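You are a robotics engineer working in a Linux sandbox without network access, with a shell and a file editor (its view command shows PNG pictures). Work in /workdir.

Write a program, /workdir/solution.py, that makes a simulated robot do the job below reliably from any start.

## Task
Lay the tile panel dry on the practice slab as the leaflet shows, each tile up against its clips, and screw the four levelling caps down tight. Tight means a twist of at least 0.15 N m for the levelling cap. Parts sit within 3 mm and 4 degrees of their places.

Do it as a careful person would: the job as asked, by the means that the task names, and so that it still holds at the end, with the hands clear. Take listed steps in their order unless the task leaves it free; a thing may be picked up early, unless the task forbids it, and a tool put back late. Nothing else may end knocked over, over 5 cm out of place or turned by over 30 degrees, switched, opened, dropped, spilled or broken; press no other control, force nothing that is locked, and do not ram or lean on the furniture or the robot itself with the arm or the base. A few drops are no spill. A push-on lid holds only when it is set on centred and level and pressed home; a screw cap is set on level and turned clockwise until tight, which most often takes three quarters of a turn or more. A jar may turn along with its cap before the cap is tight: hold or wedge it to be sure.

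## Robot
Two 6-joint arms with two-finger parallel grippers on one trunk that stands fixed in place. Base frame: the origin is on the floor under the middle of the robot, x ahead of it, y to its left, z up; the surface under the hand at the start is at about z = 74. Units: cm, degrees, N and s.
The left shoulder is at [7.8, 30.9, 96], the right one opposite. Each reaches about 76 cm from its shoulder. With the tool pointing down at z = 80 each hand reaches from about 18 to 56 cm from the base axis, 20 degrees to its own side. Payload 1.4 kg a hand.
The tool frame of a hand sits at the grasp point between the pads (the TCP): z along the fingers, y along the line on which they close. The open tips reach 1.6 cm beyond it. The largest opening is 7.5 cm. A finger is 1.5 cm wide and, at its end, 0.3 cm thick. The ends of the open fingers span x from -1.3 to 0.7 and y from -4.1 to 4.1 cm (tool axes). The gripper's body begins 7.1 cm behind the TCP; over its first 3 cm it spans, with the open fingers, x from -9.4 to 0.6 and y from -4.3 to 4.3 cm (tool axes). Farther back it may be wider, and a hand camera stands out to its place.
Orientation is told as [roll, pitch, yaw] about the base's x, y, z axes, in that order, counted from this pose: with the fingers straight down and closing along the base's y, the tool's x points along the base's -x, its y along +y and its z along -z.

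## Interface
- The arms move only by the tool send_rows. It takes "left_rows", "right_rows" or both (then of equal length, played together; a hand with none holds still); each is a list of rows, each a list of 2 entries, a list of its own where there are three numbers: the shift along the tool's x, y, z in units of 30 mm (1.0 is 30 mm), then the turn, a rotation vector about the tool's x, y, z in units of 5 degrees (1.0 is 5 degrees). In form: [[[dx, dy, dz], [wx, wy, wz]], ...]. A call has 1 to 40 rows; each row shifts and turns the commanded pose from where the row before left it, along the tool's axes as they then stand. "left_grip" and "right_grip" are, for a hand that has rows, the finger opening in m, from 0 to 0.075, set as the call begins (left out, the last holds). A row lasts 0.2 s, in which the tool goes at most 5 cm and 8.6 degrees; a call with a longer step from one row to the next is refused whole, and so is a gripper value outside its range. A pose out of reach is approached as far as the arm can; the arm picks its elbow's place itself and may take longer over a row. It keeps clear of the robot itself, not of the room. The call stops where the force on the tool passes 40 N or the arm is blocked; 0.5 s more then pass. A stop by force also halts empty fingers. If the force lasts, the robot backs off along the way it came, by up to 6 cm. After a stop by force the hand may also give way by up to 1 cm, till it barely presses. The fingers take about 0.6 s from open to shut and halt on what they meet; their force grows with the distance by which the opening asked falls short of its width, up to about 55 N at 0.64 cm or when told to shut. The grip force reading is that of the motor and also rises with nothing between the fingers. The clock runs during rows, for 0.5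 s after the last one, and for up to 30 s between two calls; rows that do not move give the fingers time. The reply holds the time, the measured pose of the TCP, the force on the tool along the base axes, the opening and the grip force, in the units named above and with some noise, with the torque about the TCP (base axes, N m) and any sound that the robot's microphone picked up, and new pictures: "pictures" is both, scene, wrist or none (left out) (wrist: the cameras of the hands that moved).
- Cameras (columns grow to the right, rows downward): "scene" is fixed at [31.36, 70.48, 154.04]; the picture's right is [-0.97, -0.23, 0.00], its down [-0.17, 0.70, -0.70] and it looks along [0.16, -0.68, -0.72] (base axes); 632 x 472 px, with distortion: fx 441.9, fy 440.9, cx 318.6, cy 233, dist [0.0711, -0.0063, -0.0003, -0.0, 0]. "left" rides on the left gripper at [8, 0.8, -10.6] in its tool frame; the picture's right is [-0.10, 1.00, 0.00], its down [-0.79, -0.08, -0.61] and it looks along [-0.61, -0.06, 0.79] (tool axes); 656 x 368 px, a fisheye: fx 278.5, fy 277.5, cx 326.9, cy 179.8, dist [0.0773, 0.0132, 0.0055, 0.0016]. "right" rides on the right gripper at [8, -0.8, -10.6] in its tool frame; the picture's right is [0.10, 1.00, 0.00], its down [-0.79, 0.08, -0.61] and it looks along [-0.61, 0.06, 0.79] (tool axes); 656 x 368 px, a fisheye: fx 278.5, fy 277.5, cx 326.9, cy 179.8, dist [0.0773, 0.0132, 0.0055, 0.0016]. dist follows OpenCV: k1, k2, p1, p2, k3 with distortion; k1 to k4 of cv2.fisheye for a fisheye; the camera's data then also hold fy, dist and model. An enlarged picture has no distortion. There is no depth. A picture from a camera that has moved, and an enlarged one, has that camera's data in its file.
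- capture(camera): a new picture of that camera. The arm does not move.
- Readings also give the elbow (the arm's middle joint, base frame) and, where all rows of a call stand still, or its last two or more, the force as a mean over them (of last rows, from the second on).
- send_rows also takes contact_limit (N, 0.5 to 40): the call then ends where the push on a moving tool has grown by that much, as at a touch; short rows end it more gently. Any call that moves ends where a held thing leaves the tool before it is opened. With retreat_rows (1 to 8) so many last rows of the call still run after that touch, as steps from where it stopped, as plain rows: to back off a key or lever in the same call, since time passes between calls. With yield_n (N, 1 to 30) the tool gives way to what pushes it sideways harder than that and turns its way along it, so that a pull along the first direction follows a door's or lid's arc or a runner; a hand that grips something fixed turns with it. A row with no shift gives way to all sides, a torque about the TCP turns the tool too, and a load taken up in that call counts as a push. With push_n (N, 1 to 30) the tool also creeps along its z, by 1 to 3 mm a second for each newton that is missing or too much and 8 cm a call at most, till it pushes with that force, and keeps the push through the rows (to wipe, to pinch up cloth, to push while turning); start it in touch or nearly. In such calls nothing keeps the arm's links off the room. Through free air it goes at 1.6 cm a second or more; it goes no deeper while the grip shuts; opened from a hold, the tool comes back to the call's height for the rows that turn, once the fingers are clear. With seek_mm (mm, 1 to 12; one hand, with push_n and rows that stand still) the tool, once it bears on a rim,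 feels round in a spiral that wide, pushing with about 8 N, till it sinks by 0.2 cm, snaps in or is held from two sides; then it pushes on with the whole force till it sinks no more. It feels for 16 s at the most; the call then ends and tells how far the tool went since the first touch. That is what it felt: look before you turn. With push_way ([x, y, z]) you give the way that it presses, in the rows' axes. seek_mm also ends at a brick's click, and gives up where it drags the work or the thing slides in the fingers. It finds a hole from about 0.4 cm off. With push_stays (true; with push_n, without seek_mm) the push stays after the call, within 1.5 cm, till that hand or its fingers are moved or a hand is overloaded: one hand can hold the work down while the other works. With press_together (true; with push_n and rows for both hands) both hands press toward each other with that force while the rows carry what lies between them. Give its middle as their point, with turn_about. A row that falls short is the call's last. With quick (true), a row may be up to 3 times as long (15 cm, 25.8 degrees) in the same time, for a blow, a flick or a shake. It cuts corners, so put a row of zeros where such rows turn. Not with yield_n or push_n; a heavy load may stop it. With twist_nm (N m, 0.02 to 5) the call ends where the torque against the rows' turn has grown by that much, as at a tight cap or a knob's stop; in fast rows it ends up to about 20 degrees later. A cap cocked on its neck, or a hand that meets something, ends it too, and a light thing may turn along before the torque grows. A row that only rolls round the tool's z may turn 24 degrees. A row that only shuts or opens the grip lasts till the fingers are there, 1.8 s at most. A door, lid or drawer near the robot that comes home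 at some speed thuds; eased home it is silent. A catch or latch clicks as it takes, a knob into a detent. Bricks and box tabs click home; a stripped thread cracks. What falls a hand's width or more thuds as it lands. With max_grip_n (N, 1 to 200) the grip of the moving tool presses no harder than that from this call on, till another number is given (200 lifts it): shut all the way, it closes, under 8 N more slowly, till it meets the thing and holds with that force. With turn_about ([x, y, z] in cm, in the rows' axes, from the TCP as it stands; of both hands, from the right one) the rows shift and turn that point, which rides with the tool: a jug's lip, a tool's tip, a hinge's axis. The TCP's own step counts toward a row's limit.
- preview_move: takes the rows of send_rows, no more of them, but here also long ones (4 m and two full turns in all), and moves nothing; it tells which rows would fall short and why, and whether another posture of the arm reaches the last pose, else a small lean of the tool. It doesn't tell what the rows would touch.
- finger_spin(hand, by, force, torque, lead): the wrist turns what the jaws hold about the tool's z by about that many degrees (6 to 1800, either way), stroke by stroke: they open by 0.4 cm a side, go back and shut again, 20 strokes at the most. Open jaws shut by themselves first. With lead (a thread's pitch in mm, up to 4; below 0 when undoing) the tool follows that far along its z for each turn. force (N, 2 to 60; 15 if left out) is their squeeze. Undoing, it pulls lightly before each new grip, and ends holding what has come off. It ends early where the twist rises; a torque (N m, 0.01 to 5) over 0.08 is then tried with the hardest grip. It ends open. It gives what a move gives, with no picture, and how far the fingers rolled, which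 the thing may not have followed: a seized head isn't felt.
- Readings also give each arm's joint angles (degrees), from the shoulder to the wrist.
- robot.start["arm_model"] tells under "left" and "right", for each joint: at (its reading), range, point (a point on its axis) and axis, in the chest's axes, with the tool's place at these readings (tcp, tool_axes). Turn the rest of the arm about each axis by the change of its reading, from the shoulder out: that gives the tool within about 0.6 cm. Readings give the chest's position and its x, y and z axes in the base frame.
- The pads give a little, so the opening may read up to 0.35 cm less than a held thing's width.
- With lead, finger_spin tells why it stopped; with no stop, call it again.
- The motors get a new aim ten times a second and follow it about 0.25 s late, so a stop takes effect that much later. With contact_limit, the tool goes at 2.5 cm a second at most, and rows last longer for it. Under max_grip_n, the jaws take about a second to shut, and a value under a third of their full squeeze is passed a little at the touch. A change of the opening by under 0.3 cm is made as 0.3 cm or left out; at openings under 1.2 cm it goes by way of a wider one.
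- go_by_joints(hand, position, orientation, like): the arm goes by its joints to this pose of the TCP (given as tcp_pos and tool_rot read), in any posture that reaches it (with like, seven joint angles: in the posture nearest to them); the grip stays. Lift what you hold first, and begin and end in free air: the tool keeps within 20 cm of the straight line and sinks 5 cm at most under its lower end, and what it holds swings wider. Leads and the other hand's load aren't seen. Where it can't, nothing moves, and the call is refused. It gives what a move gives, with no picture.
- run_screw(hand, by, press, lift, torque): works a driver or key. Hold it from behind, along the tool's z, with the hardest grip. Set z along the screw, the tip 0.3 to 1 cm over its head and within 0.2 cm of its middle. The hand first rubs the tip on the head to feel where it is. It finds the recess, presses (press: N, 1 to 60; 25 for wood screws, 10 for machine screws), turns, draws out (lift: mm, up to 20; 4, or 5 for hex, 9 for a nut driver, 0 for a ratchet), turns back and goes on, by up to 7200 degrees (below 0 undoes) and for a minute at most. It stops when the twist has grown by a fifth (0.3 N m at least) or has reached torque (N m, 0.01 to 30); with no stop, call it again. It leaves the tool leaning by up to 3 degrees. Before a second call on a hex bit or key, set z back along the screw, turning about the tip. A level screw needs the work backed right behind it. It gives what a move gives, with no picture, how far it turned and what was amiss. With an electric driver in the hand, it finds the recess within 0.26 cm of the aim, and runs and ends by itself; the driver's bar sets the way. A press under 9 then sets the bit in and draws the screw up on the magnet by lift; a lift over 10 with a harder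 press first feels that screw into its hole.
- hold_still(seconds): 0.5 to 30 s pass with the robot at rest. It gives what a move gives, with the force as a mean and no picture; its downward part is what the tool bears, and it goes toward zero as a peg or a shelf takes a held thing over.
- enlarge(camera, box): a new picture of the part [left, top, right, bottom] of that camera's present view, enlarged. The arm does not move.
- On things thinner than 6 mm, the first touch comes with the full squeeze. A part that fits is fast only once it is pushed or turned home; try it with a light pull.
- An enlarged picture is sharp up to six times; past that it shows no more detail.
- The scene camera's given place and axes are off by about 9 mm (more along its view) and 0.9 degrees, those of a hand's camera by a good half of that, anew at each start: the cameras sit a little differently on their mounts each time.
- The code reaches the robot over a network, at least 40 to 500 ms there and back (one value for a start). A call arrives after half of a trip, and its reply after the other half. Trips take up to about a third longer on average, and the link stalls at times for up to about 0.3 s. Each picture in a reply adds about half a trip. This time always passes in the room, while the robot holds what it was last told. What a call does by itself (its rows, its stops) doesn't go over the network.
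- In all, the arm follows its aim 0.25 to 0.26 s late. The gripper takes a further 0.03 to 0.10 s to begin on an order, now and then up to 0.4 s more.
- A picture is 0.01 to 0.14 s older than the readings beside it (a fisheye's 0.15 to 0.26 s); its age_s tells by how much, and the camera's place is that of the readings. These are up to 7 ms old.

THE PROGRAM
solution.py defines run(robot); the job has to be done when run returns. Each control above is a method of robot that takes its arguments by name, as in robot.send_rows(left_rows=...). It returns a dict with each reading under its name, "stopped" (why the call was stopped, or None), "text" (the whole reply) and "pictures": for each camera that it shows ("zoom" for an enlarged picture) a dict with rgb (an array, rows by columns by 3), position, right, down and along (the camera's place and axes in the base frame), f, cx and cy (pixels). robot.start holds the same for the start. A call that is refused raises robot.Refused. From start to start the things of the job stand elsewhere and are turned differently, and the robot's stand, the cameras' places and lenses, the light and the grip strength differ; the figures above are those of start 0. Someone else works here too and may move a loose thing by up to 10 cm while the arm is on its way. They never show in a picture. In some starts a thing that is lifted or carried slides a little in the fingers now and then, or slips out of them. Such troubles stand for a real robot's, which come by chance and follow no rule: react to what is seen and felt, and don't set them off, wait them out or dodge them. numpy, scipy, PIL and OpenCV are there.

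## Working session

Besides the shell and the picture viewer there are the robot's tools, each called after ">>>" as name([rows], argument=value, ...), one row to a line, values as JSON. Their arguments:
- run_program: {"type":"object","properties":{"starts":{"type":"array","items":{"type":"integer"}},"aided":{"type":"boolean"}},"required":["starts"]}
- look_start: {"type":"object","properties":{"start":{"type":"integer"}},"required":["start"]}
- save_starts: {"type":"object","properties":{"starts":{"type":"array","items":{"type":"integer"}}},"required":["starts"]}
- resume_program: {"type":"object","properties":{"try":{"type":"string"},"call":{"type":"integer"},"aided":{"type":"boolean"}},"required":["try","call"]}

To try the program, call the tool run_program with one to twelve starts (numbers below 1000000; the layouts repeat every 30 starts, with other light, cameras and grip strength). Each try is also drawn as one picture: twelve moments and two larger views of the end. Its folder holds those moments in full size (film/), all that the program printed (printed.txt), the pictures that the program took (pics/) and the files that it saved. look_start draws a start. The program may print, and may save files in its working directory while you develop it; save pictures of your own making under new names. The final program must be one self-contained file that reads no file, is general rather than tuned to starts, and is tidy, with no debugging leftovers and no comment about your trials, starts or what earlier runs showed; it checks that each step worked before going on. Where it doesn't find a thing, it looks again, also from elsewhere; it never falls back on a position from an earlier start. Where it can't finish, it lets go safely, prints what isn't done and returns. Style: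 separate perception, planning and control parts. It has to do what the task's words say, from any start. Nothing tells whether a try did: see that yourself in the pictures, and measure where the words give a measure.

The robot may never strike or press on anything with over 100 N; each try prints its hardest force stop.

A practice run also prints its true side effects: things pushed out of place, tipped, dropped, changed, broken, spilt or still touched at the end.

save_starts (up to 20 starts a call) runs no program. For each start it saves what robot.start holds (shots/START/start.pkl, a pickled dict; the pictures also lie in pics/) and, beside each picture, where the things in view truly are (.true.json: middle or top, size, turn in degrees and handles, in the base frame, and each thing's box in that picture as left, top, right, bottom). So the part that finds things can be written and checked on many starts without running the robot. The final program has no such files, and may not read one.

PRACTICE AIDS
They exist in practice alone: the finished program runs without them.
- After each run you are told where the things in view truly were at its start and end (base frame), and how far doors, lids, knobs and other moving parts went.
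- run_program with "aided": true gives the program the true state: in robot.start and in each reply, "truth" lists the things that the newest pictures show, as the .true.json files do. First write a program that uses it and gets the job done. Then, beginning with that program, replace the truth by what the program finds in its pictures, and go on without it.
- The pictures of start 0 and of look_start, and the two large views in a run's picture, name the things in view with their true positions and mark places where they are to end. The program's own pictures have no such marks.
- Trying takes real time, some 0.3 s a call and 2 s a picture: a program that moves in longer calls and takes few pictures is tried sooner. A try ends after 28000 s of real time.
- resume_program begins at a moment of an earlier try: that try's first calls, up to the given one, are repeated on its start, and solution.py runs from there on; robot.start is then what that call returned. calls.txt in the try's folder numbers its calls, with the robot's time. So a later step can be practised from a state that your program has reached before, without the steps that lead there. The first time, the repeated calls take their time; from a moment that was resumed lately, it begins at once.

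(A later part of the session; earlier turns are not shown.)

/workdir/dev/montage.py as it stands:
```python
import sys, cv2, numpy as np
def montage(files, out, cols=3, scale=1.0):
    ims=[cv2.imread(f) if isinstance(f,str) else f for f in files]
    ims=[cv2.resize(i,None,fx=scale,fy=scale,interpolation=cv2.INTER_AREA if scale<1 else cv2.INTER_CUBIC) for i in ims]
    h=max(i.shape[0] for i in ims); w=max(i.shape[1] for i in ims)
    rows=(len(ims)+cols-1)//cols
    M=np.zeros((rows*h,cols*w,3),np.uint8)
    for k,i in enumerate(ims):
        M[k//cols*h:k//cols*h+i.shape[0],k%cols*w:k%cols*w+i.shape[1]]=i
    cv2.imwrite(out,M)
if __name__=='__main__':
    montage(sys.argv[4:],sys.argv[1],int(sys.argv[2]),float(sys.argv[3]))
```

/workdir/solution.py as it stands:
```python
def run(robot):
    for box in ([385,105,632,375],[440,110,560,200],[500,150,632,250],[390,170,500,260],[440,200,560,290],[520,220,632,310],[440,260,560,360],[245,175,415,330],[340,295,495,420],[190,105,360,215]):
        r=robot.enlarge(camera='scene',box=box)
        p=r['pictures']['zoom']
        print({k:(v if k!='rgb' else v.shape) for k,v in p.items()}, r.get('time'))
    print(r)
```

View /workdir/dev/view/m.png

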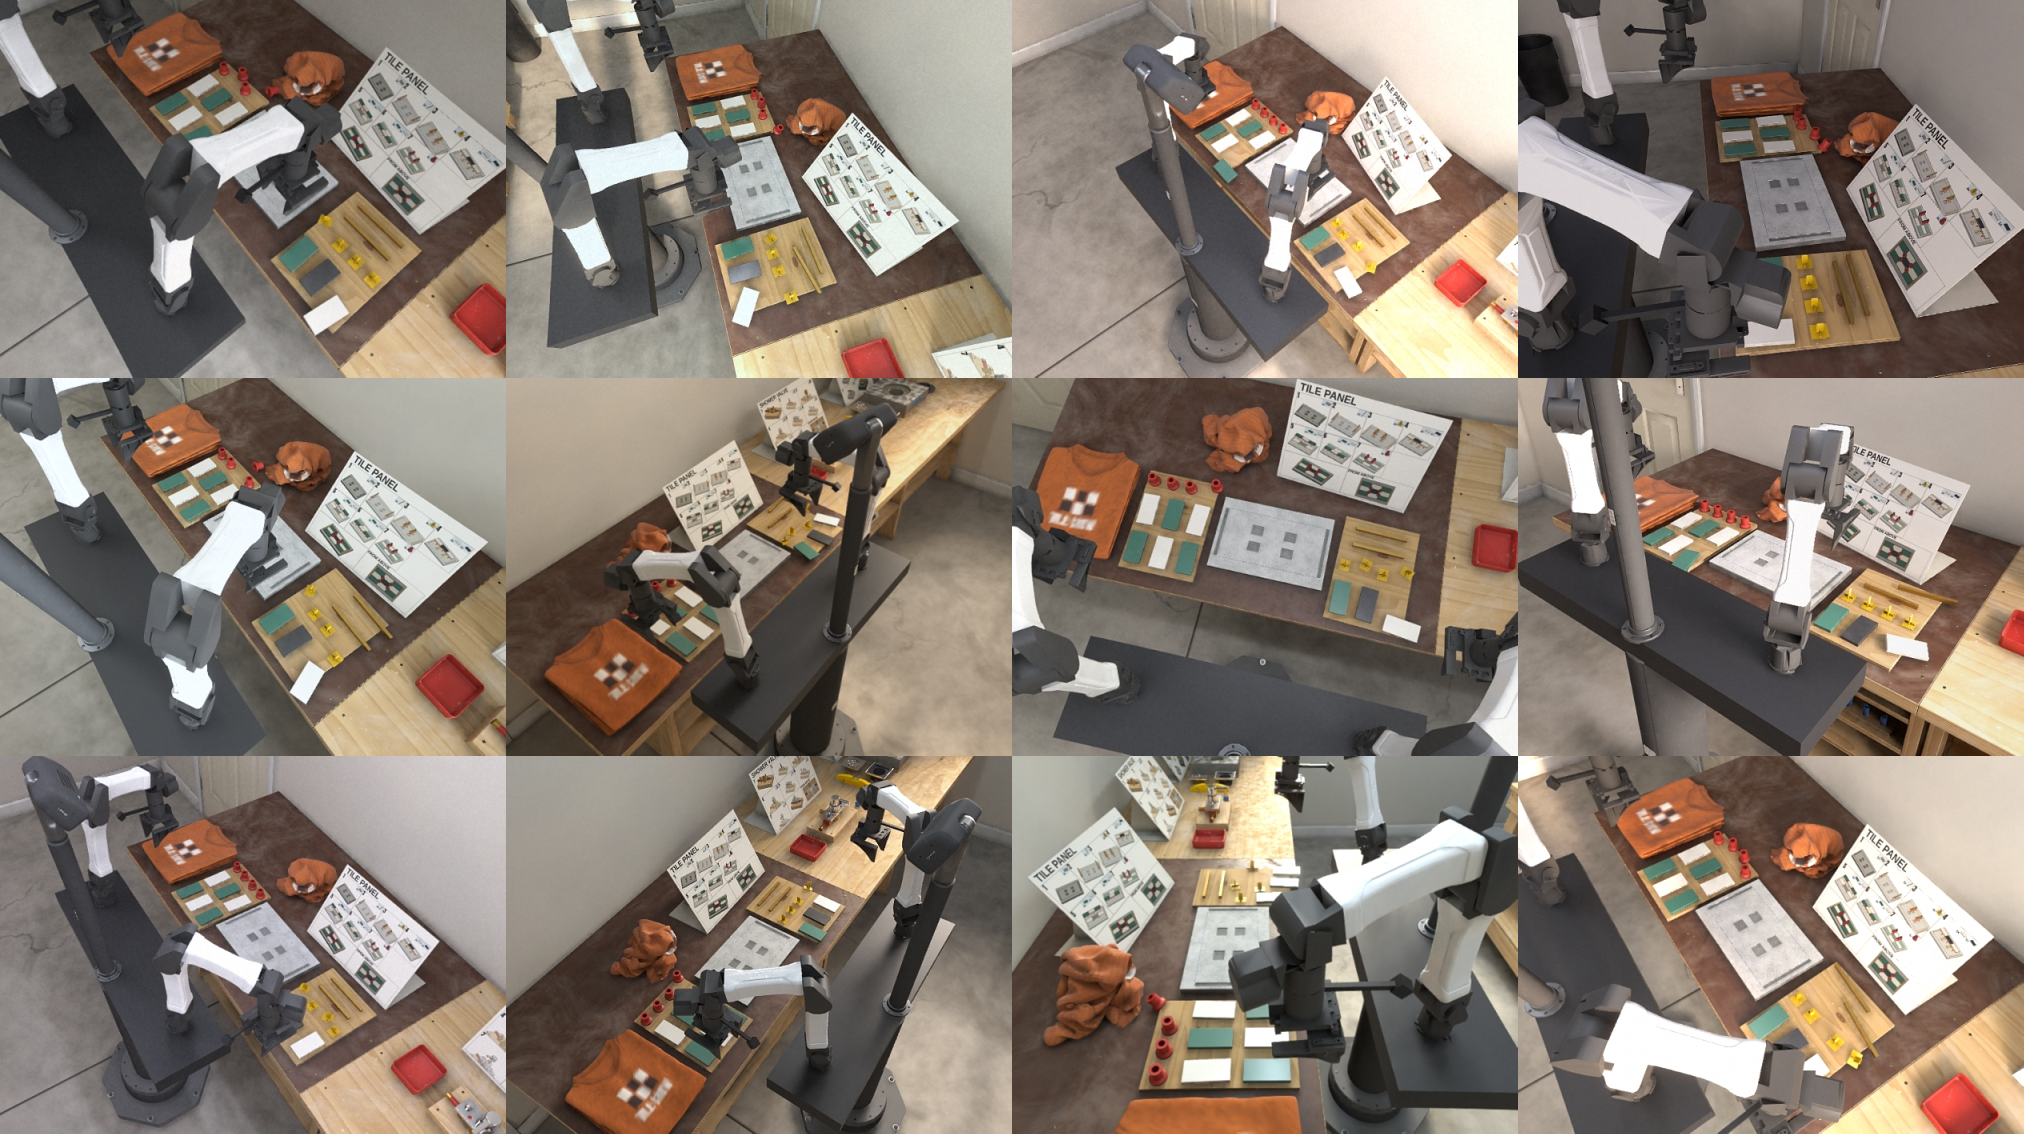

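View /workdir/dev/view/m2.png

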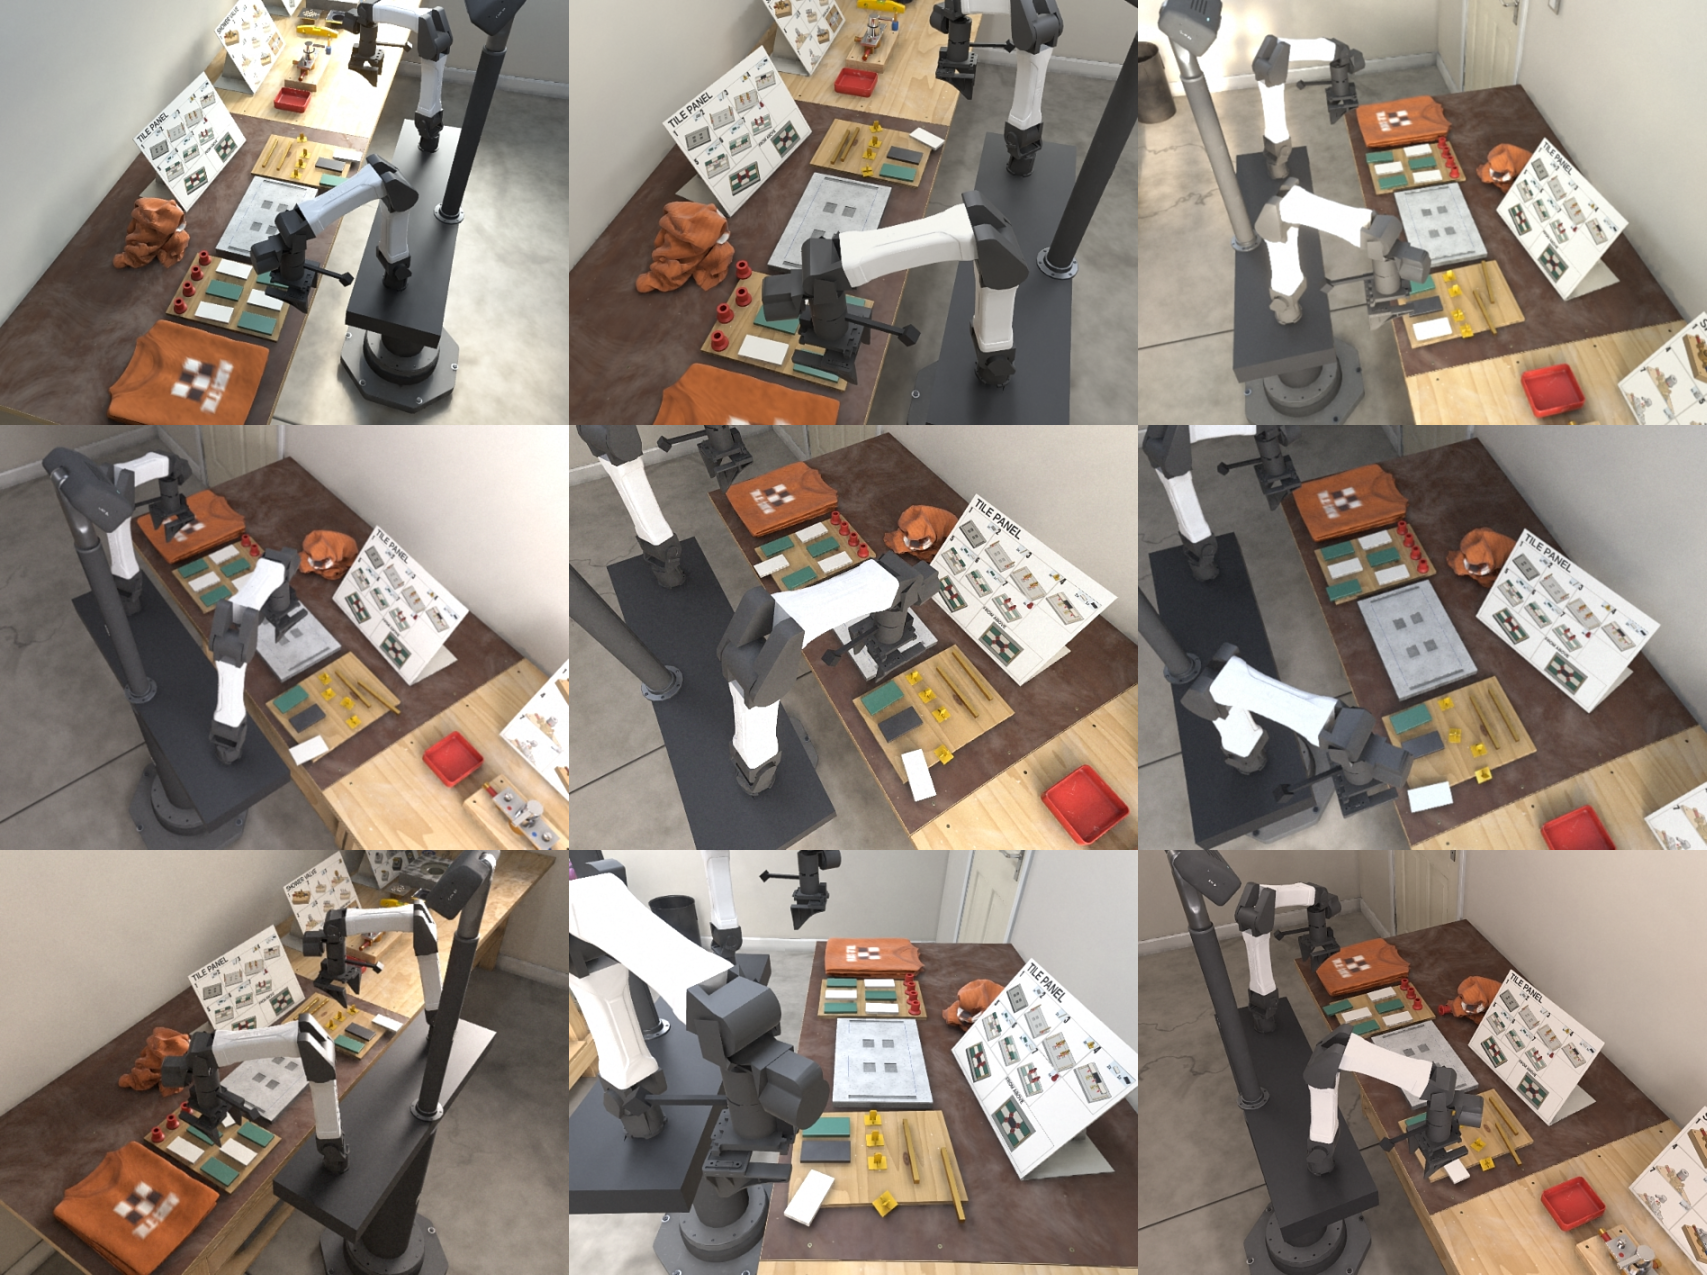

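```bash
cd /workdir; mkdir -p dev/src dev/exp; cat > dev/base0.py <<'E'
import pickle, time
import numpy as np, cv2
from scipy.spatial.transform import Rotation as Rot
np.set_printoptions(precision=2,suppress=True,linewidth=170)
DOWN=np.diag([-1.,1.,-1.])
def rv(v): return Rot.from_rotvec(np.radians(np.asarray(v,float))).as_matrix()
def vr(R): return np.degrees(Rot.from_matrix(R).as_rotvec())
def from_rpy(a): return Rot.from_euler('xyz',a,degrees=True).as_matrix()@DOWN
def to_rpy(R): return Rot.from_matrix(R@DOWN).as_euler('xyz',degrees=True)
def toolR(yaw,tilt=0,roll=0): return rv([0,0,yaw])@rv([roll,0,0])@rv([0,-tilt,0])@DOWN
CHEST=np.array([-0.01,0.02,96.01])
class Kin:
    def __init__(s,hand):
        s.sg=1 if hand=='left' else -1
        s.base=CHEST+np.array([6,30*s.sg,0])
        g=s.sg
        s.P=np.array([[0,0,0],[2,0,0],[2,0,26.4],[-4,0,50.9],[-4,0,58.3],[-4,0,58.3]],float)
        s.A=np.array([[0,0,-g],[0,1,0],[0,1,0],[0,1,0],[-g,0,0],[0,1,0]],float)
        s.t=np.array([0.4,-16.63*g,58.3]); s.R=np.array([[1,0,0],[0,0,-g],[0,g,0]],float)
        s.lo=np.array([-148,-88,2,-88,2,-118.]);s.hi=np.array([173,118,175,88,178,118.])
    def fk(s,q):
        p=s.t.copy();R=s.R.copy()
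        for k in range(5,-1,-1):
            r=rv(s.A[k]*q[k]);p=s.P[k]+r@(p-s.P[k]);R=r@R
        return p+s.base,R
    def ik(s,p,R):
        g=s.sg
        W=p-4.4*R[:,0]-16.63*R[:,2]-s.base
        az=np.arctan2(W[1],W[0]); Ra=rv([0,0,-np.degrees(az)])
        z=Ra@R[:,2]; r=np.hypot(W[0],W[1])
        q5=np.degrees(np.arccos(np.clip(-g*z[1],-1,1)))
        a=np.arctan2(z[0],z[2])
        if a<0:a+=2*np.pi
        x4=r-2-7.4*np.sin(a);z4=W[2]-7.4*np.cos(a)
        d=np.hypot(x4,z4);L1=26.4;L2=np.hypot(6,24.5);off=np.arctan2(6,24.5)
        c=(d*d-L1*L1-L2*L2)/(2*L1*L2);e=np.arccos(np.clip(c,-1,1))
        q2=np.arctan2(x4,z4)-np.arctan2(L2*np.sin(e),L1+L2*np.cos(e));q3=e+off
        q=np.array([-g*np.degrees(az),np.degrees(q2),np.degrees(q3),np.degrees(a-q2-q3),q5,0])
        _,R5=s.fk(q);v=R5.T@R
        q[5]=-g*np.degrees(np.arctan2(v[1,0],v[0,0]))
        return q,d
LOG=[]
class Arm:
    def __init__(s,robot,hand):
        s.robot=robot;s.h=hand;s.k=Kin(hand);s.take(robot.start);s.cp,s.cR=s.p.copy(),s.R.copy()
    def take(s,r):
        if s.h+'_tcp_pos' not in r: return r
        s.p=np.array(r[s.h+'_tcp_pos']);s.R=from_rpy(r[s.h+'_tool_rot']);s.q=np.delete(r[s.h+'_joint angles'],2)
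        s.F=np.array(r[s.h+'_contact_force']);s.M=np.array(r[s.h+'_moment']);s.w=r[s.h+'_grip_width'];s.gf=r[s.h+'_grasp_force'];s.t=r['time'];return r
    def rows(s,p,R,step=3.,turn=7.,still=0):
        p=np.array(p,float);w=vr(s.cR.T@R);n=max(1,int(np.ceil(max(np.linalg.norm(p-s.cp)/step,np.linalg.norm(w)/turn))))
        out=[];d=(p-s.cp)/n
        for i in range(n):
            out.append([list(s.cR.T@d/3),list(w/n/5)]);s.cR=s.cR@rv(w/n)
        s.cp=p
        return out+[[[0,0,0],[0,0,0]]]*still
    def go(s,p,R,step=3.,turn=7.,still=1,grip=None,tag='',**kw):
        rows=s.rows(p,R,step,turn,still)
        while rows:
            a={s.h+'_rows':rows[:40]};rows=rows[40:]
            if grip is not None:a[s.h+'_grip']=grip/100
            r=s.take(s.robot.send_rows(**a,**kw))
            LOG.append(dict(h=s.h,tag=tag,cp=s.cp.copy(),cR=s.cR.copy(),r={k:v for k,v in r.items() if k!='pictures'}))
        return r
    def show(s,tag=''):
        qc,d=s.k.ik(s.cp,s.cR)
        print(f'{s.h[0]} {s.t:.1f} {tag} cmd',s.cp,'err',s.p-s.cp,'rot',vr(s.R@s.cR.T),'dq',s.k.ik(s.p,s.R)[0]-qc,'F',s.F,'w',s.w,s.gf,f'd={d:.1f}')
    def pic(s,name,box=None):
        r=s.robot.capture(camera=s.h) if box is None else s.robot.enlarge(camera=s.h,box=box)
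        p=list(r['pictures'].values())[0]
        LOG.append(dict(h=s.h,tag=name,pic=p,p=s.p.copy(),R=s.R.copy(),q=s.q.copy(),w=s.w,truth=r.get('truth')));return p
def save(): pickle.dump(LOG,open('log.pkl','wb'))
E
cat > dev/t_kin.py <<'E'
exec(open('dev/base0.py').read())
for s in (0,1,5):
  d=pickle.load(open(f'shots/{s}/start.pkl','rb'))
  for h in ('left','right'):
    k=Kin(h);q=np.delete(d['arm_model'][h]['at'],2);p,R=k.fk(q)
    print(p,d[h+'_tcp_pos'],to_rpy(R),d[h+'_tool_rot'],k.ik(p,R)[0]-q)
k=Kin('right')
for P,R in [((50,-8,85),toolR(0,10)),((54,-6,85),toolR(20,15)),((54.4,-34,80),toolR(0,10)),((54,-6,90),toolR(0,20))]: print(k.ik(np.array(P,float),R))
E
python3 dev/t_kin.py
cat > dev/exp/e1.py <<'E'
def run(robot):
    a=Arm(robot,'right');l=Arm(robot,'left')
    a.show('start')
    for i in range(3):
        r=a.go(a.cp,a.cR);a.show('zero')
    print(r['text'])
    a.go((45,-20,92),toolR(0,10));a.show('mid')
    a.go((51,-6,86),toolR(0,15));a.show('slab')
    for i in range(2):
        r=a.go(a.cp,a.cR);a.show('zero')
    a.pic('slab');a.pic('slabz',[170,60,490,240])
    for ax in range(3):
        for sg in (1,-1,-1,1):
            for i in range(4):
                d=np.zeros(3);d[ax]=0.15*sg
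                a.go(a.cp+d,a.cR,still=0,tag='step');a.show(f'ax{ax}')
    a.go((52.4,-34.3,84),toolR(0,10));a.show('clip')
    a.pic('clip');a.pic('clipz',[250,90,400,175])
    a.go((52.4,-34.3,81),toolR(0,10),grip=3);a.show('clip')
    a.pic('clip');a.pic('clipz',[250,130,400,215])
    a.go((52.4,-34.3,81),toolR(0,10),grip=0,still=4);a.show('clip')
    a.pic('clip');a.pic('clipz',[250,130,400,215])
    a.go((54.4,-36,83),toolR(60,15),grip=7.5,still=4);a.show('clip')
    a.pic('clip');a.pic('clipz',[250,90,400,175])
    l.go((50,26,92),toolR(0,15));l.show()
    l.go((66,28,84),toolR(0,35));l.show()
    l.pic('cap');l.pic('capz',[250,60,400,145])
    save()
E
cat dev/base0.py dev/exp/e1.py > solution.py
```

```text
[27.61 44.03 95.82] [27.62, 44.03, 95.8] [0.01 1.47 0.85] [0.0, 1.5, 0.9] [ 0. -0.  0.  0. -0.  0.]
[ 32.42 -22.27  96.09] [32.44, -22.27, 96.09] [0.86 0.16 0.35] [0.9, 0.2, 0.3] [ 0. -0.  0.  0.  0.  0.]
[26.42 46.37 95.98] [26.43, 46.36, 95.97] [0.15 1.27 0.61] [0.1, 1.3, 0.6] [-0. -0. -0.  0.  0.  0.]
[ 29.95 -14.54  98.48] [29.94, -14.55, 98.47] [0.82 0.37 0.46] [0.8, 0.4, 0.5] [ 0. -0. -0.  0.  0.  0.]
[28.   43.73 98.85] [28.02, 43.71, 98.84] [0.49 0.63 0.91] [0.5, 0.6, 0.9] [-0. -0.  0. -0.  0.  0.]
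[ 24.39 -48.92  98.09] [24.41, -48.92, 98.08] [ 0.02  0.29 -0.89] [0.0, 0.3, -0.9] [ 0.  0.  0.  0.  0. -0.]
(array([25.81, 56.94, 49.01, 65.03, 94.34, 25.46]), np.float64(49.20174507087262))
(array([26.55, 70.62, 22.67, 71.8 , 91.69,  6.33]), np.float64(51.46799269762442))
(array([-4.61, 57.25, 59.95, 52.83, 89.2 , -4.54]), np.float64(47.48859331073887))
(array([27.3 , 63.24, 26.11, 72.73, 99.03, 25.88]), np.float64(51.324780803746194))
```

>>> run_program(starts=[2])

```text
start 2: the program ran to its end; ended at 72 s after 73 calls; force stops 0; side effects: none; picture: runs/004_start2/film.png
truly, at the start (base frame, cm): black brick tile middle [42.2, -37.2, 75.7], turned -2.0 degrees; white brick tile middle [44.3, 26.0, 75.7], turned 0.0 degrees; white brick tile middle [57.0, 34.0, 75.7], turned 2.0 degrees; white brick tile middle [37.6, -47.6, 75.7], turned 131.0 degrees; green brick tile middle [44.3, 34.0, 75.7], turned 0.0 degrees; green brick tile middle [44.3, 18.0, 75.7], turned 2.0 degrees; white brick tile middle [57.0, 18.0, 75.7], turned -2.0 degrees; green brick tile middle [57.0, 26.0, 75.7], turned 0.0 degrees; green brick tile middle [42.2, -29.2, 75.7], turned 2.0 degrees; levelling clip middle [52.3, -27.3, 76.8], turned 84.0 degrees; levelling clip middle [52.4, -34.3, 76.8], turned 0.0 degrees; levelling clip middle [52.4, -40.1, 76.8], turned 0.0 degrees; levelling clip middle [49.5, -46.1, 76.8], turned -180.0 degrees; edge trim middle [58.2, -34.7, 75.9], turned -166.0 degrees; edge trim middle [64.9, -37.2, 75.9], turned 0.0 degrees; levelling cap middle [67.0, 35.0, 76.9], turned -90.0 degrees
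truly, at the end (base frame, cm): black brick tile middle [42.2, -37.2, 75.7], turned -2.0 degrees; white brick tile middle [44.3, 26.0, 75.7], turned 0.0 degrees; white brick tile middle [57.0, 34.0, 75.7], turned 2.0 degrees; white brick tile middle [37.6, -47.6, 75.7], turned 131.0 degrees; green brick tile middle [44.3, 34.0, 75.7], turned 0.0 degrees; green brick tile middle [44.3, 18.0, 75.7], turned 2.0 degrees; white brick tile middle [57.0, 18.0, 75.7], turned -2.0 degrees; green brick tile middle [57.0, 26.0, 75.7], turned 0.0 degrees; green brick tile middle [42.2, -29.2, 75.7], turned 2.0 degrees; levelling clip middle [52.3, -27.3, 76.8], turned 84.0 degrees; levelling clip middle [52.4, -34.3, 76.8], turned 0.0 degrees; levelling clip middle [52.4, -40.1, 76.8], turned 0.0 degrees; levelling clip middle [49.5, -46.1, 76.8], turned -180.0 degrees; edge trim middle [58.2, -34.7, 75.9], turned -166.0 degrees; edge trim middle [64.9, -37.2, 75.9], turned 0.0 degrees; levelling cap middle [67.0, 35.0, 76.9], turned -90.0 degrees
.0 d=49.5
r 46.9 ax2 cmd [51.   -6.   86.15] err [-0.29  0.04 -0.26] rot [0.29 0.6  0.38] dq [ 0.01 -0.27  1.08 -0.44 -0.61 -0.23] F [-3.6 -1.8 -0.8] w 7.49 0.2 d=49.4
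r 47.8 ax2 cmd [51. -6. 86.] err [-0.29  0.03 -0.11] rot [0.29 0.6  0.38] dq [ 0.   -0.29  0.78 -0.12 -0.61 -0.24] F [0.4 0.5 0.3] w 7.49 0.1 d=49.4
r 48.7 ax2 cmd [51.   -6.   85.85] err [-0.3   0.02  0.04] rot [0.29 0.6  0.38] dq [-0.   -0.35  0.54  0.17 -0.61 -0.25] F [4.3 1.6 1.6] w 7.49 0.0 d=49.3
r 49.6 ax2 cmd [51.  -6.  85.7] err [-0.28  0.    0.18] rot [0.29 0.6  0.28] dq [-0.03 -0.32  0.18  0.52 -0.59 -0.18] F [-0.6 -1.2  0.4] w 7.49 0.0 d=49.3
r 50.6 ax2 cmd [51.   -6.   85.55] err [-0.24  0.02  0.32] rot [0.39 0.5  0.3 ] dq [-0.05 -0.38 -0.02  0.64 -0.64 -0.21] F [2.9 1.9 1.7] w 7.49 0.1 d=49.3
r 51.5 ax2 cmd [51.  -6.  85.4] err [-0.07  0.04  0.48] rot [0.58 0.2  0.25] dq [-0.13 -0.37 -0.39  0.64 -0.68 -0.23] F [6.5 3.  2.5] w 7.49 0.1 d=49.2
r 52.4 ax2 cmd [51.   -6.   85.55] err [-0.08  0.08  0.32] rot [0.58 0.2  0.35] dq [-0.08 -0.32 -0.12  0.31 -0.69 -0.29] F [4.3 1.4 1.3] w 7.49 0.2 d=49.3
r 53.3 ax2 cmd [51.  -6.  85.7] err [-0.09  0.09  0.17] rot [0.48 0.2  0.33] dq [-0.04 -0.25  0.08  0.09 -0.59 -0.24] F [3.5 1.5 1.5] w 7.49 0.0 d=49.3
r 54.1 ax2 cmd [51.   -6.   85.85] err [-0.09  0.09  0.02] rot [0.48 0.2  0.33] dq [-0.04 -0.24  0.41 -0.25 -0.59 -0.24] F [1.  1.4 0.7] w 7.49 0.1 d=49.3
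r 55.1 ax2 cmd [51. -6. 86.] err [-0.09  0.09 -0.13] rot [0.48 0.2  0.33] dq [-0.04 -0.23  0.74 -0.58 -0.59 -0.24] F [-0.5  0.2 -0.1] w 7.49 0.1 d=49.4
r 58.0 clip cmd [ 52.4 -34.3  84. ] err [-0.37 -0.24 -0.29] rot [-0.59  0.1  -1.  ] dq [-0.14 -0.7   1.94 -1.2   0.74  0.74] F [-7.6  0.3 -1.7] w 7.49 0.0 d=46.5
r 59.7 clip cmd [ 52.4 -34.3  81. ] err [ 0.23 -0.24  1.37] rot [-0.6  -1.1  -0.71] dq [-0.1  -1.57 -0.34  0.76  0.6   0.51] F [0.5 0.  2.9] w 2.98 0.1 d=45.8
r 62.2 clip cmd [ 52.4 -34.3  81. ] err [ 0.36 -0.28  1.35] rot [-0.6  -1.4  -0.81] dq [-0.15 -1.54 -0.35  0.43  0.58  0.57] F [ 0.8 -0.2  2.5] w 0.0 41.7 d=45.8
r 66.0 clip cmd [ 54.4 -36.   83. ] err [0.02 0.11 0.69] rot [-0.84 -0.85 -0.51] dq [ 0.39 -1.57  1.34 -0.92  0.83  0.83] F [-11.    1.8  -0.1] w 7.46 0.0 d=47.4
l 69.5  cmd [50. 26. 92.] err [-0.73  0.09  0.35] rot [-0.38  0.5  -0.7 ] dq [-0.2  -1.41  1.41  0.45 -0.64 -0.76] F [-7.8  0.8 -1.7] w 7.49 0.1 d=45.1
l 71.6  cmd [66. 28. 84.] err [-0.73 -0.4   0.49] rot [-0.58  0.8   0.3 ] dq [ 0.3  -1.71  1.81  0.68 -0.16  0.85] F [-11.4   0.3  -1. ] w 7.49 0.1 d=48.9
```

```bash
cd /workdir; R=$(ls -d runs/* | tail -1); echo $R; cat $R/printed.txt | cut -c1-200; ls $R $R/pics
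```

```text
runs/004_start2
r 0.0 start cmd [ 28.   -56.82  96.09] err [0. 0. 0.] rot [0. 0. 0.] dq [0. 0. 0. 0. 0. 0.] F [-1.   0.8 -0.8] w 7.49 0.1 d=42.9
r 1.0 zero cmd [ 28.   -56.82  96.09] err [-0.01  0.    0.  ] rot [0. 0. 0.] dq [-0.01 -0.02  0.02 -0.01 -0.   -0.01] F [-0.4  0.4 -0.3] w 7.49 0.0 d=42.9
r 2.1 zero cmd [ 28.   -56.82  96.09] err [-0.01  0.    0.  ] rot [0. 0. 0.] dq [-0.01 -0.02  0.02 -0.01 -0.   -0.01] F [-0.9  0.2 -1. ] w 7.49 0.0 d=42.9
r 3.2 zero cmd [ 28.   -56.82  96.09] err [-0.01  0.    0.  ] rot [0. 0. 0.] dq [-0.01 -0.02  0.02 -0.01 -0.   -0.01] F [ 0.8 -0.3 -0.1] w 7.49 0.1 d=42.9
time: 3.2
left_tcp_pos: [29.02, 42.31, 99.13]
left_tool_rot: [0.2, 0.3, 0.8]
left_contact_force: [-0.1, 0.7, 0.6]
left_mean force: [-0.22, 0.13, -0.04]
left_moment: [-0.04, -0.02, -0.03]
left_grip_width: 7.49
left_grasp_force: 0.1
left_joint angles: [-24.1, 6.4, 0.0, 95.3, 78.5, 90.3, -23.4]
left_elbow: [10.5, 32.0, 122.21]
right_tcp_pos: [27.99, -56.82, 96.09]
right_tool_rot: [-0.8, -0.1, -0.9]
right_contact_force: [0.8, -0.3, -0.1]
right_mean force: [-0.31, -0.11, -0.11]
right_moment: [0.03, 0.03, -0.03]
right_grip_width: 7.49
right_grasp_force: 0.1
right_joint angles: [-45.3, 22.7, 0.0, 81.6, 75.1, 90.5, -44.4]
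right_elbow: [14.59, -38.71, 120.4]
right joints allow a turn about the tool's z of: [170.0, -70.0]
chest position: [-0.02, 0.0, 95.99]
chest axes: [[1.0, 0.0, 0.0], [0.0, 1.0, 0.0], [0.0, 0.0, 1.0]]
r 6.9 mid cmd [ 45. -20.  92.] err [-0.67 -0.04  0.23] rot [0.49 0.7  1.08] dq [-0.06 -1.03  1.07  0.5  -0.82 -1.02] F [-6.7 -1.5 -2.4] w 7.49 0.0 d=43.5
r 9.0 slab cmd [51. -6. 86.] err [-0.05  0.03  0.61] rot [ 1.06 -0.59  0.89] dq [-0.17 -1.83  2.12 -1.41 -0.9  -0.88] F [-11.4  -7.1  -2.3] w 7.49 0.0 d=49.4
r 10.1 zero cmd [51. -6. 86.] err [-0.05  0.02  0.65] rot [ 1.06 -0.6   0.79] dq [-0.18 -1.85  2.05 -1.32 -0.87 -0.79] F [-11.1  -6.4  -1.5] w 7.49 0.1 d=49.4
r 11.2 zero cmd [51. -6. 86.] err [-0.04  0.03  0.65] rot [ 1.06 -0.6   0.79] dq [-0.18 -1.8   1.96 -1.28 -0.87 -0.78] F [-11.2  -6.1  -2.2] w 7.49 0.0 d=49.4
r 12.7 ax0 cmd [51.15 -6.   86.  ] err [-0.11  0.04  0.74] rot [ 1.06 -0.7   0.69] dq [-0.11 -2.17  2.47 -1.49 -0.79 -0.64] F [-12.6  -7.7  -2.5] w 7.49 0.0 d=49.5
r 13.6 ax0 cmd [51.3 -6.  86. ] err [-0.1   0.06  0.78] rot [ 1.06 -0.8   0.59] dq [-0.08 -2.28  2.59 -1.58 -0.71 -0.52] F [-11.7  -7.8  -1.9] w 7.49 0.1 d=49.6
r 14.4 ax0 cmd [51.45 -6.   86.  ] err [-0.1   0.13  0.71] rot [ 1.06 -0.7   0.59] dq [-0.03 -2.04  2.3  -1.43 -0.75 -0.46] F [-11.7  -6.9  -2.3] w 7.49 0.0 d=49.8
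r 15.4 ax0 cmd [51.6 -6.  86. ] err [-0.1   0.16  0.8 ] rot [ 1.06 -0.8   0.59] dq [ 0.02 -2.16  2.35 -1.44 -0.69 -0.42] F [-12.2  -5.8  -2.6] w 7.49 0.1 d=49.9
r 16.2 ax0 cmd [51.45 -6.   86.  ] err [0.05 0.16 0.75] rot [ 1.06 -0.8   0.59] dq [-0.06 -1.6   1.4  -1.06 -0.71 -0.5 ] F [-6.2 -2.7 -0.3] w 7.49 0.2 d=49.8
r 17.2 ax0 cmd [51.3 -6.  86. ] err [0.16 0.2  0.74] rot [ 1.06 -0.8   0.69] dq [-0.08 -1.12  0.52 -0.68 -0.74 -0.62] F [-3.  -1.6  0.9] w 7.49 0.1 d=49.6
r 18.1 ax0 cmd [51.15 -6.   86.  ] err [0.28 0.23 0.71] rot [ 1.06 -0.8   0.69] dq [-0.11 -0.64 -0.32 -0.32 -0.74 -0.65] F [3.9 1.7 1.8] w 7.49 0.1 d=49.5
r 18.9 ax0 cmd [51. -6. 86.] err [0.05 0.09 0.33] rot [0.68 0.   0.68] dq [-0.14 -0.22 -0.3   0.13 -0.77 -0.66] F [6.4 3.  1.3] w 7.49 0.0 d=49.4
r 19.8 ax0 cmd [50.85 -6.   86.  ] err [0.06 0.01 0.13] rot [0.48 0.3  0.73] dq [-0.21  0.24 -0.74  0.45 -0.77 -0.79] F [6.9 2.8 1.7] w 7.49 0.0 d=49.3
r 20.7 ax0 cmd [50.7 -6.  86. ] err [-0.12 -0.12 -0.27] rot [0.19 1.   0.55] dq [-0.27  0.65 -0.64  0.71 -0.81 -0.66] F [7.6 4.2 2.5] w 7.49 0.1 d=49.1
r 21.6 ax0 cmd [50.55 -6.   86.  ] err [-0.15 -0.22 -0.59] rot [-0.01  1.4   0.5 ] dq [-0.36  1.1  -0.78  0.83 -0.83 -0.7 ] F [9.1 4.5 1.2] w 7.49 0.2 d=49.0
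r 22.4 ax0 cmd [50.4 -6.  86. ] err [-0.15 -0.28 -0.86] rot [-0.2   1.6   0.45] dq [-0.39  1.44 -0.81  0.79 -0.75 -0.7 ] F [10.6  5.   1. ] w 7.49 0.0 d=48.9
r 23.3 ax0 cmd [50.55 -6.   86.  ] err [-0.28 -0.27 -0.87] rot [-0.2   1.6   0.45] dq [-0.31  1.05 -0.07  0.44 -0.73 -0.63] F [8.  3.  1.5] w 7.49 0.0 d=49.0
r 24.2 ax0 cmd [50.7 -6.  86. ] err [-0.42 -0.26 -0.87] rot [-0.2   1.6   0.45] dq [-0.23  0.62  0.73  0.08 -0.71 -0.54] F [ 2.8  0.7 -1.5] w 7.49 0.1 d=49.1
r 25.3 ax0 cmd [50.85 -6.   86.  ] err [-0.53 -0.26 -0.85] rot [-0.2   1.6   0.45] dq [-0.17  0.25  1.37 -0.18 -0.7  -0.48] F [-3.4 -2.4 -2.5] w 7.49 0.1 d=49.3
r 26.2 ax0 cmd [51. -6. 86.] err [-0.61 -0.19 -0.76] rot [-0.1   1.4   0.48] dq [-0.06 -0.26  2.15 -0.65 -0.67 -0.4 ] F [-6.3 -4.6 -2.5] w 7.49 0.0 d=49.4
r 27.1 ax1 cmd [51.   -5.85 86.  ] err [-0.41 -0.24 -0.59] rot [0.09 1.1  0.52] dq [-0.22 -0.3   1.86 -0.7  -0.75 -0.6 ] F [-6.9 -4.7 -1.6] w 7.49 0.2 d=49.5
r 27.9 ax1 cmd [51.  -5.7 86. ] err [-0.26 -0.29 -0.39] rot [0.29 0.7  0.48] dq [-0.35 -0.65  2.08 -1.03 -0.76 -0.67] F [-9.1 -5.5 -2.4] w 7.49 0.1 d=49.5
r 28.9 ax1 cmd [51.   -5.55 86.  ] err [-0.06 -0.32 -0.09] rot [0.58 0.2  0.45] dq [-0.49 -1.02  2.12 -1.3  -0.81 -0.78] F [-8.8 -6.3 -2.6] w 7.49 0.0 d=49.6
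r 29.7 ax1 cmd [51.  -5.4 86. ] err [ 0.03 -0.3   0.16] rot [ 0.77 -0.1   0.41] dq [-0.53 -1.29  2.1  -1.35 -0.83 -0.77] F [-9.3 -6.6 -1.8] w 7.49 0.0 d=49.7
r 30.7 ax1 cmd [51.   -5.55 86.  ] err [ 0.01 -0.15  0.16] rot [0.68 0.   0.48] dq [-0.35 -0.83  1.23 -0.79 -0.77 -0.68] F [-8.1 -5.6 -2.3] w 7.49 0.0 d=49.6
r 31.5 ax1 cmd [51.  -5.7 86. ] err [ 0.01 -0.01  0.17] rot [0.68 0.   0.48] dq [-0.22 -0.55  0.68 -0.51 -0.74 -0.54] F [-5.5 -3.5 -1.3] w 7.49 0.2 d=49.5
r 32.5 ax1 cmd [51.   -5.85 86.  ] err [0.01 0.11 0.17] rot [ 0.77 -0.1   0.41] dq [-0.11 -0.54  0.66 -0.61 -0.74 -0.36] F [2.2 0.5 0.5] w 7.49 0.1 d=49.5
r 33.4 ax1 cmd [51. -6. 86.] err [0.03 0.17 0.16] rot [ 0.68 -0.1   0.38] dq [-0.03 -0.27  0.18 -0.35 -0.63 -0.28] F [3.2 1.  0.9] w 7.49 0.1 d=49.4
r 34.3 ax1 cmd [51.   -6.15 86.  ] err [0.02 0.23 0.11] rot [0.68 0.1  0.28] dq [-0.    0.1  -0.42  0.08 -0.69 -0.12] F [6.6 3.  1.9] w 7.49 0.1 d=49.3
r 35.1 ax1 cmd [51.  -6.3 86. ] err [-0.11  0.24 -0.08] rot [0.48 0.4  0.23] dq [ 0.09  0.27 -0.33  0.19 -0.63  0.01] F [7.8 4.  0.9] w 7.49 0.2 d=49.3
r 36.0 ax1 cmd [51.   -6.45 86.  ] err [-0.09  0.35 -0.09] rot [0.48 0.4  0.23] dq [ 0.19  0.54 -0.8   0.41 -0.61  0.1 ] F [7.  3.6 2.2] w 7.49 0.3 d=49.2
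r 37.0 ax1 cmd [51.  -6.6 86. ] err [-0.35  0.34 -0.44] rot [0.19 1.   0.15] dq [ 0.31  0.75 -0.46  0.53 -0.58  0.3 ] F [8.8 5.1 1.6] w 7.49 0.0 d=49.1
r 37.9 ax1 cmd [51.   -6.45 86.  ] err [-0.47  0.15 -0.61] rot [-0.   1.2  0.2] dq [ 0.21  0.46  0.45  0.16 -0.54  0.13] F [6.8 3.6 1.1] w 7.49 0.0 d=49.2
r 38.8 ax1 cmd [51.  -6.3 86. ] err [-0.48  0.06 -0.58] rot [-0.   1.2  0.2] dq [ 0.12  0.26  0.76  0.04 -0.56  0.05] F [-0.7 -0.6 -0.8] w 7.49 0.0 d=49.3
r 39.6 ax1 cmd [51.   -6.15 86.  ] err [-0.49 -0.01 -0.59] rot [-0.   1.2  0.3] dq [ 0.06  0.1   1.1  -0.15 -0.6  -0.11] F [-4.5 -3.5 -1.9] w 7.49 0.0 d=49.3
r 40.6 ax1 cmd [51. -6. 86.] err [-0.5  -0.12 -0.58] rot [-0.   1.2  0.3] dq [-0.04 -0.15  1.53 -0.35 -0.62 -0.21] F [-4.9 -3.7 -1. ] w 7.49 0.1 d=49.4
r 41.5 ax2 cmd [51.   -6.   86.15] err [-0.49 -0.1  -0.72] rot [0.09 1.2  0.32] dq [-0.06 -0.15  1.86 -0.72 -0.72 -0.23] F [-7.1 -3.8 -2.1] w 7.49 0.1 d=49.4
r 42.4 ax2 cmd [51.  -6.  86.3] err [-0.36 -0.03 -0.71] rot [0.19 0.9  0.35] dq [-0.04 -0.11  1.78 -0.99 -0.66 -0.25] F [-8.2 -4.4 -2.5] w 7.49 0.0 d=49.5
r 43.3 ax2 cmd [51.   -6.   86.45] err [-0.22  0.05 -0.58] rot [0.39 0.6  0.3 ] dq [-0.04 -0.1   1.48 -1.06 -0.69 -0.2 ] F [-7.3 -3.8 -2.4] w 7.49 0.0 d=49.5
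r 44.2 ax2 cmd [51.  -6.  86.6] err [-0.27  0.   -0.72] rot [0.29 0.7  0.28] dq [-0.05 -0.15  1.88 -1.27 -0.64 -0.19] F [-4.5 -3.4 -2. ] w 7.49 0.0 d=49.6
r 45.1 ax2 cmd [51.   -6.   86.45] err [-0.29  0.03 -0.57] rot [0.29 0.7  0.38] dq [-0.01 -0.15  1.55 -0.95 -0.66 -0.25] F [-4.7 -2.5 -2.2] w 7.49 0.0 d=49.5
r 46.0 ax2 cmd [51.  -6.  86.3] err [-0.27  0.01 -0.42] rot [0.29 0.7  0.38] dq [-0.04 -0.12  1.15 -0.58 -0.66 -0.28] F [-5.8 -4.8 -1.7] w 7.49 0.0 d=49.5
r 46.9 ax2 cmd [51.   -6.   86.15] err [-0.29  0.04 -0.26] rot [0.29 0.6  0.38] dq [ 0.01 -0.27  1.08 -0.44 -0.61 -0.23] F [-3.6 -1.8 -0.8] w 7.49 0.2 d=49.4
r 47.8 ax2 cmd [51. -6. 86.] err [-0.29  0.03 -0.11] rot [0.29 0.6  0.38] dq [ 0.   -0.29  0.78 -0.12 -0.61 -0.24] F [0.4 0.5 0.3] w 7.49 0.1 d=49.4
r 48.7 ax2 cmd [51.   -6.   85.85] err [-0.3   0.02  0.04] rot [0.29 0.6  0.38] dq [-0.   -0.35  0.54  0.17 -0.61 -0.25] F [4.3 1.6 1.6] w 7.49 0.0 d=49.3
r 49.6 ax2 cmd [51.  -6.  85.7] err [-0.28  0.    0.18] rot [0.29 0.6  0.28] dq [-0.03 -0.32  0.18  0.52 -0.59 -0.18] F [-0.6 -1.2  0.4] w 7.49 0.0 d=49.3
r 50.6 ax2 cmd [51.   -6.   85.55] err [-0.24  0.02  0.32] rot [0.39 0.5  0.3 ] dq [-0.05 -0.38 -0.02  0.64 -0.64 -0.21] F [2.9 1.9 1.7] w 7.49 0.1 d=49.3
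r 51.5 ax2 cmd [51.  -6.  85.4] err [-0.07  0.04  0.48] rot [0.58 0.2  0.25] dq [-0.13 -0.37 -0.39  0.64 -0.68 -0.23] F [6.5 3.  2.5] w 7.49 0.1 d=49.2
r 52.4 ax2 cmd [51.   -6.   85.55] err [-0.08  0.08  0.32] rot [0.58 0.2  0.35] dq [-0.08 -0.32 -0.12  0.31 -0.69 -0.29] F [4.3 1.4 1.3] w 7.49 0.2 d=49.3
r 53.3 ax2 cmd [51.  -6.  85.7] err [-0.09  0.09  0.17] rot [0.48 0.2  0.33] dq [-0.04 -0.25  0.08  0.09 -0.59 -0.24] F [3.5 1.5 1.5] w 7.49 0.0 d=49.3
r 54.1 ax2 cmd [51.   -6.   85.85] err [-0.09  0.09  0.02] rot [0.48 0.2  0.33] dq [-0.04 -0.24  0.41 -0.25 -0.59 -0.24] F [1.  1.4 0.7] w 7.49 0.1 d=49.3
r 55.1 ax2 cmd [51. -6. 86.] err [-0.09  0.09 -0.13] rot [0.48 0.2  0.33] dq [-0.04 -0.23  0.74 -0.58 -0.59 -0.24] F [-0.5  0.2 -0.1] w 7.49 0.1 d=49.4
r 58.0 clip cmd [ 52.4 -34.3  84. ] err [-0.37 -0.24 -0.29] rot [-0.59  0.1  -1.  ] dq [-0.14 -0.7   1.94 -1.2   0.74  0.74] F [-7.6  0.3 -1.7] w 7.49 0.0 d=46.5
r 59.7 clip cmd [ 52.4 -34.3  81. ] err [ 0.23 -0.24  1.37] rot [-0.6  -1.1  -0.71] dq [-0.1  -1.57 -0.34  0.76  0.6   0.51] F [0.5 0.  2.9] w 2.98 0.1 d=45.8
r 62.2 clip cmd [ 52.4 -34.3  81. ] err [ 0.36 -0.28  1.35] rot [-0.6  -1.4  -0.81] dq [-0.15 -1.54 -0.35  0.43  0.58  0.57] F [ 0.8 -0.2  2.5] w 0.0 41.7 d=45.8
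r 66.0 clip cmd [ 54.4 -36.   83. ] err [0.02 0.11 0.69] rot [-0.84 -0.85 -0.51] dq [ 0.39 -1.57  1.34 -0.92  0.83  0.83] F [-11.    1.8  -0.1] w 7.46 0.0 d=47.4
l 69.5  cmd [50. 26. 92.] err [-0.73  0.09  0.35] rot [-0.38  0.5  -0.7 ] dq [-0.2  -1.41  1.41  0.45 -0.64 -0.76] F [-7.8  0.8 -1.7] w 7.49 0.1 d=45.1
l 71.6  cmd [66. 28. 84.] err [-0.73 -0.4   0.49] rot [-0.58  0.8   0.3 ] dq [ 0.3  -1.71  1.81  0.68 -0.16  0.85] F [-11.4   0.3  -1. ] w 7.49 0.1 d=48.9
runs/004_start2:
calls.txt
film
film.png
log.pkl
pics
printed.txt
solution.py

runs/004_start2/pics:
000_left.json
000_left.png
000_right.json
000_right.png
000_scene.json
000_scene.png
009_right.json
009_right.png
010_zoom.json
010_zoom.png
069_right.json
069_right.png
070_zoom.json
070_zoom.png
072_right.json
072_right.png
073_zoom.json
073_zoom.png
075_right.json
075_right.png
076_zoom.json
076_zoom.png
079_right.json
079_right.png
080_zoom.json
080_zoom.png
084_left.json
084_left.png
085_zoom.json
085_zoom.png
```

```bash
cd /workdir; P=runs/004_start2/pics; python3 dev/montage.py dev/view/m.png 3 1 $P/{009_right,010_zoom,069_right,070_zoom,072_right,073_zoom,075_right,076_zoom,079_right,080_zoom,084_left,085_zoom}.png; cat $P/010_zoom.json $P/009_right.json $P/076_zoom.json
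```

```text
{"position": [40.36, -7.04, 94.72], "right": [-0.106, 0.9943, -0.0104], "down": [0.5908, 0.0714, 0.8036], "along": [0.7998, 0.079, -0.595], "f": 496.4, "cx": 320.3, "cy": 391.7, "age_s": 0.201}{"position": [40.36, -7.04, 94.72], "right": [-0.106, 0.9943, -0.0104], "down": [0.5908, 0.0714, 0.8036], "along": [0.7998, 0.079, -0.595], "f": 278.5, "cx": 326.9, "cy": 179.8, "fy": 277.5, "dist": [0.0773, 0.0132, 0.0055, 0.0016], "model": "fisheye", "age_s": 0.23}{"position": [42.77, -35.16, 91.23], "right": [-0.0815, 0.9962, -0.0321], "down": [0.6512, 0.0776, 0.755], "along": [0.7545, 0.0407, -0.655], "f": 1185.1, "cx": 336.6, "cy": 360.2, "age_s": 0.204}
```

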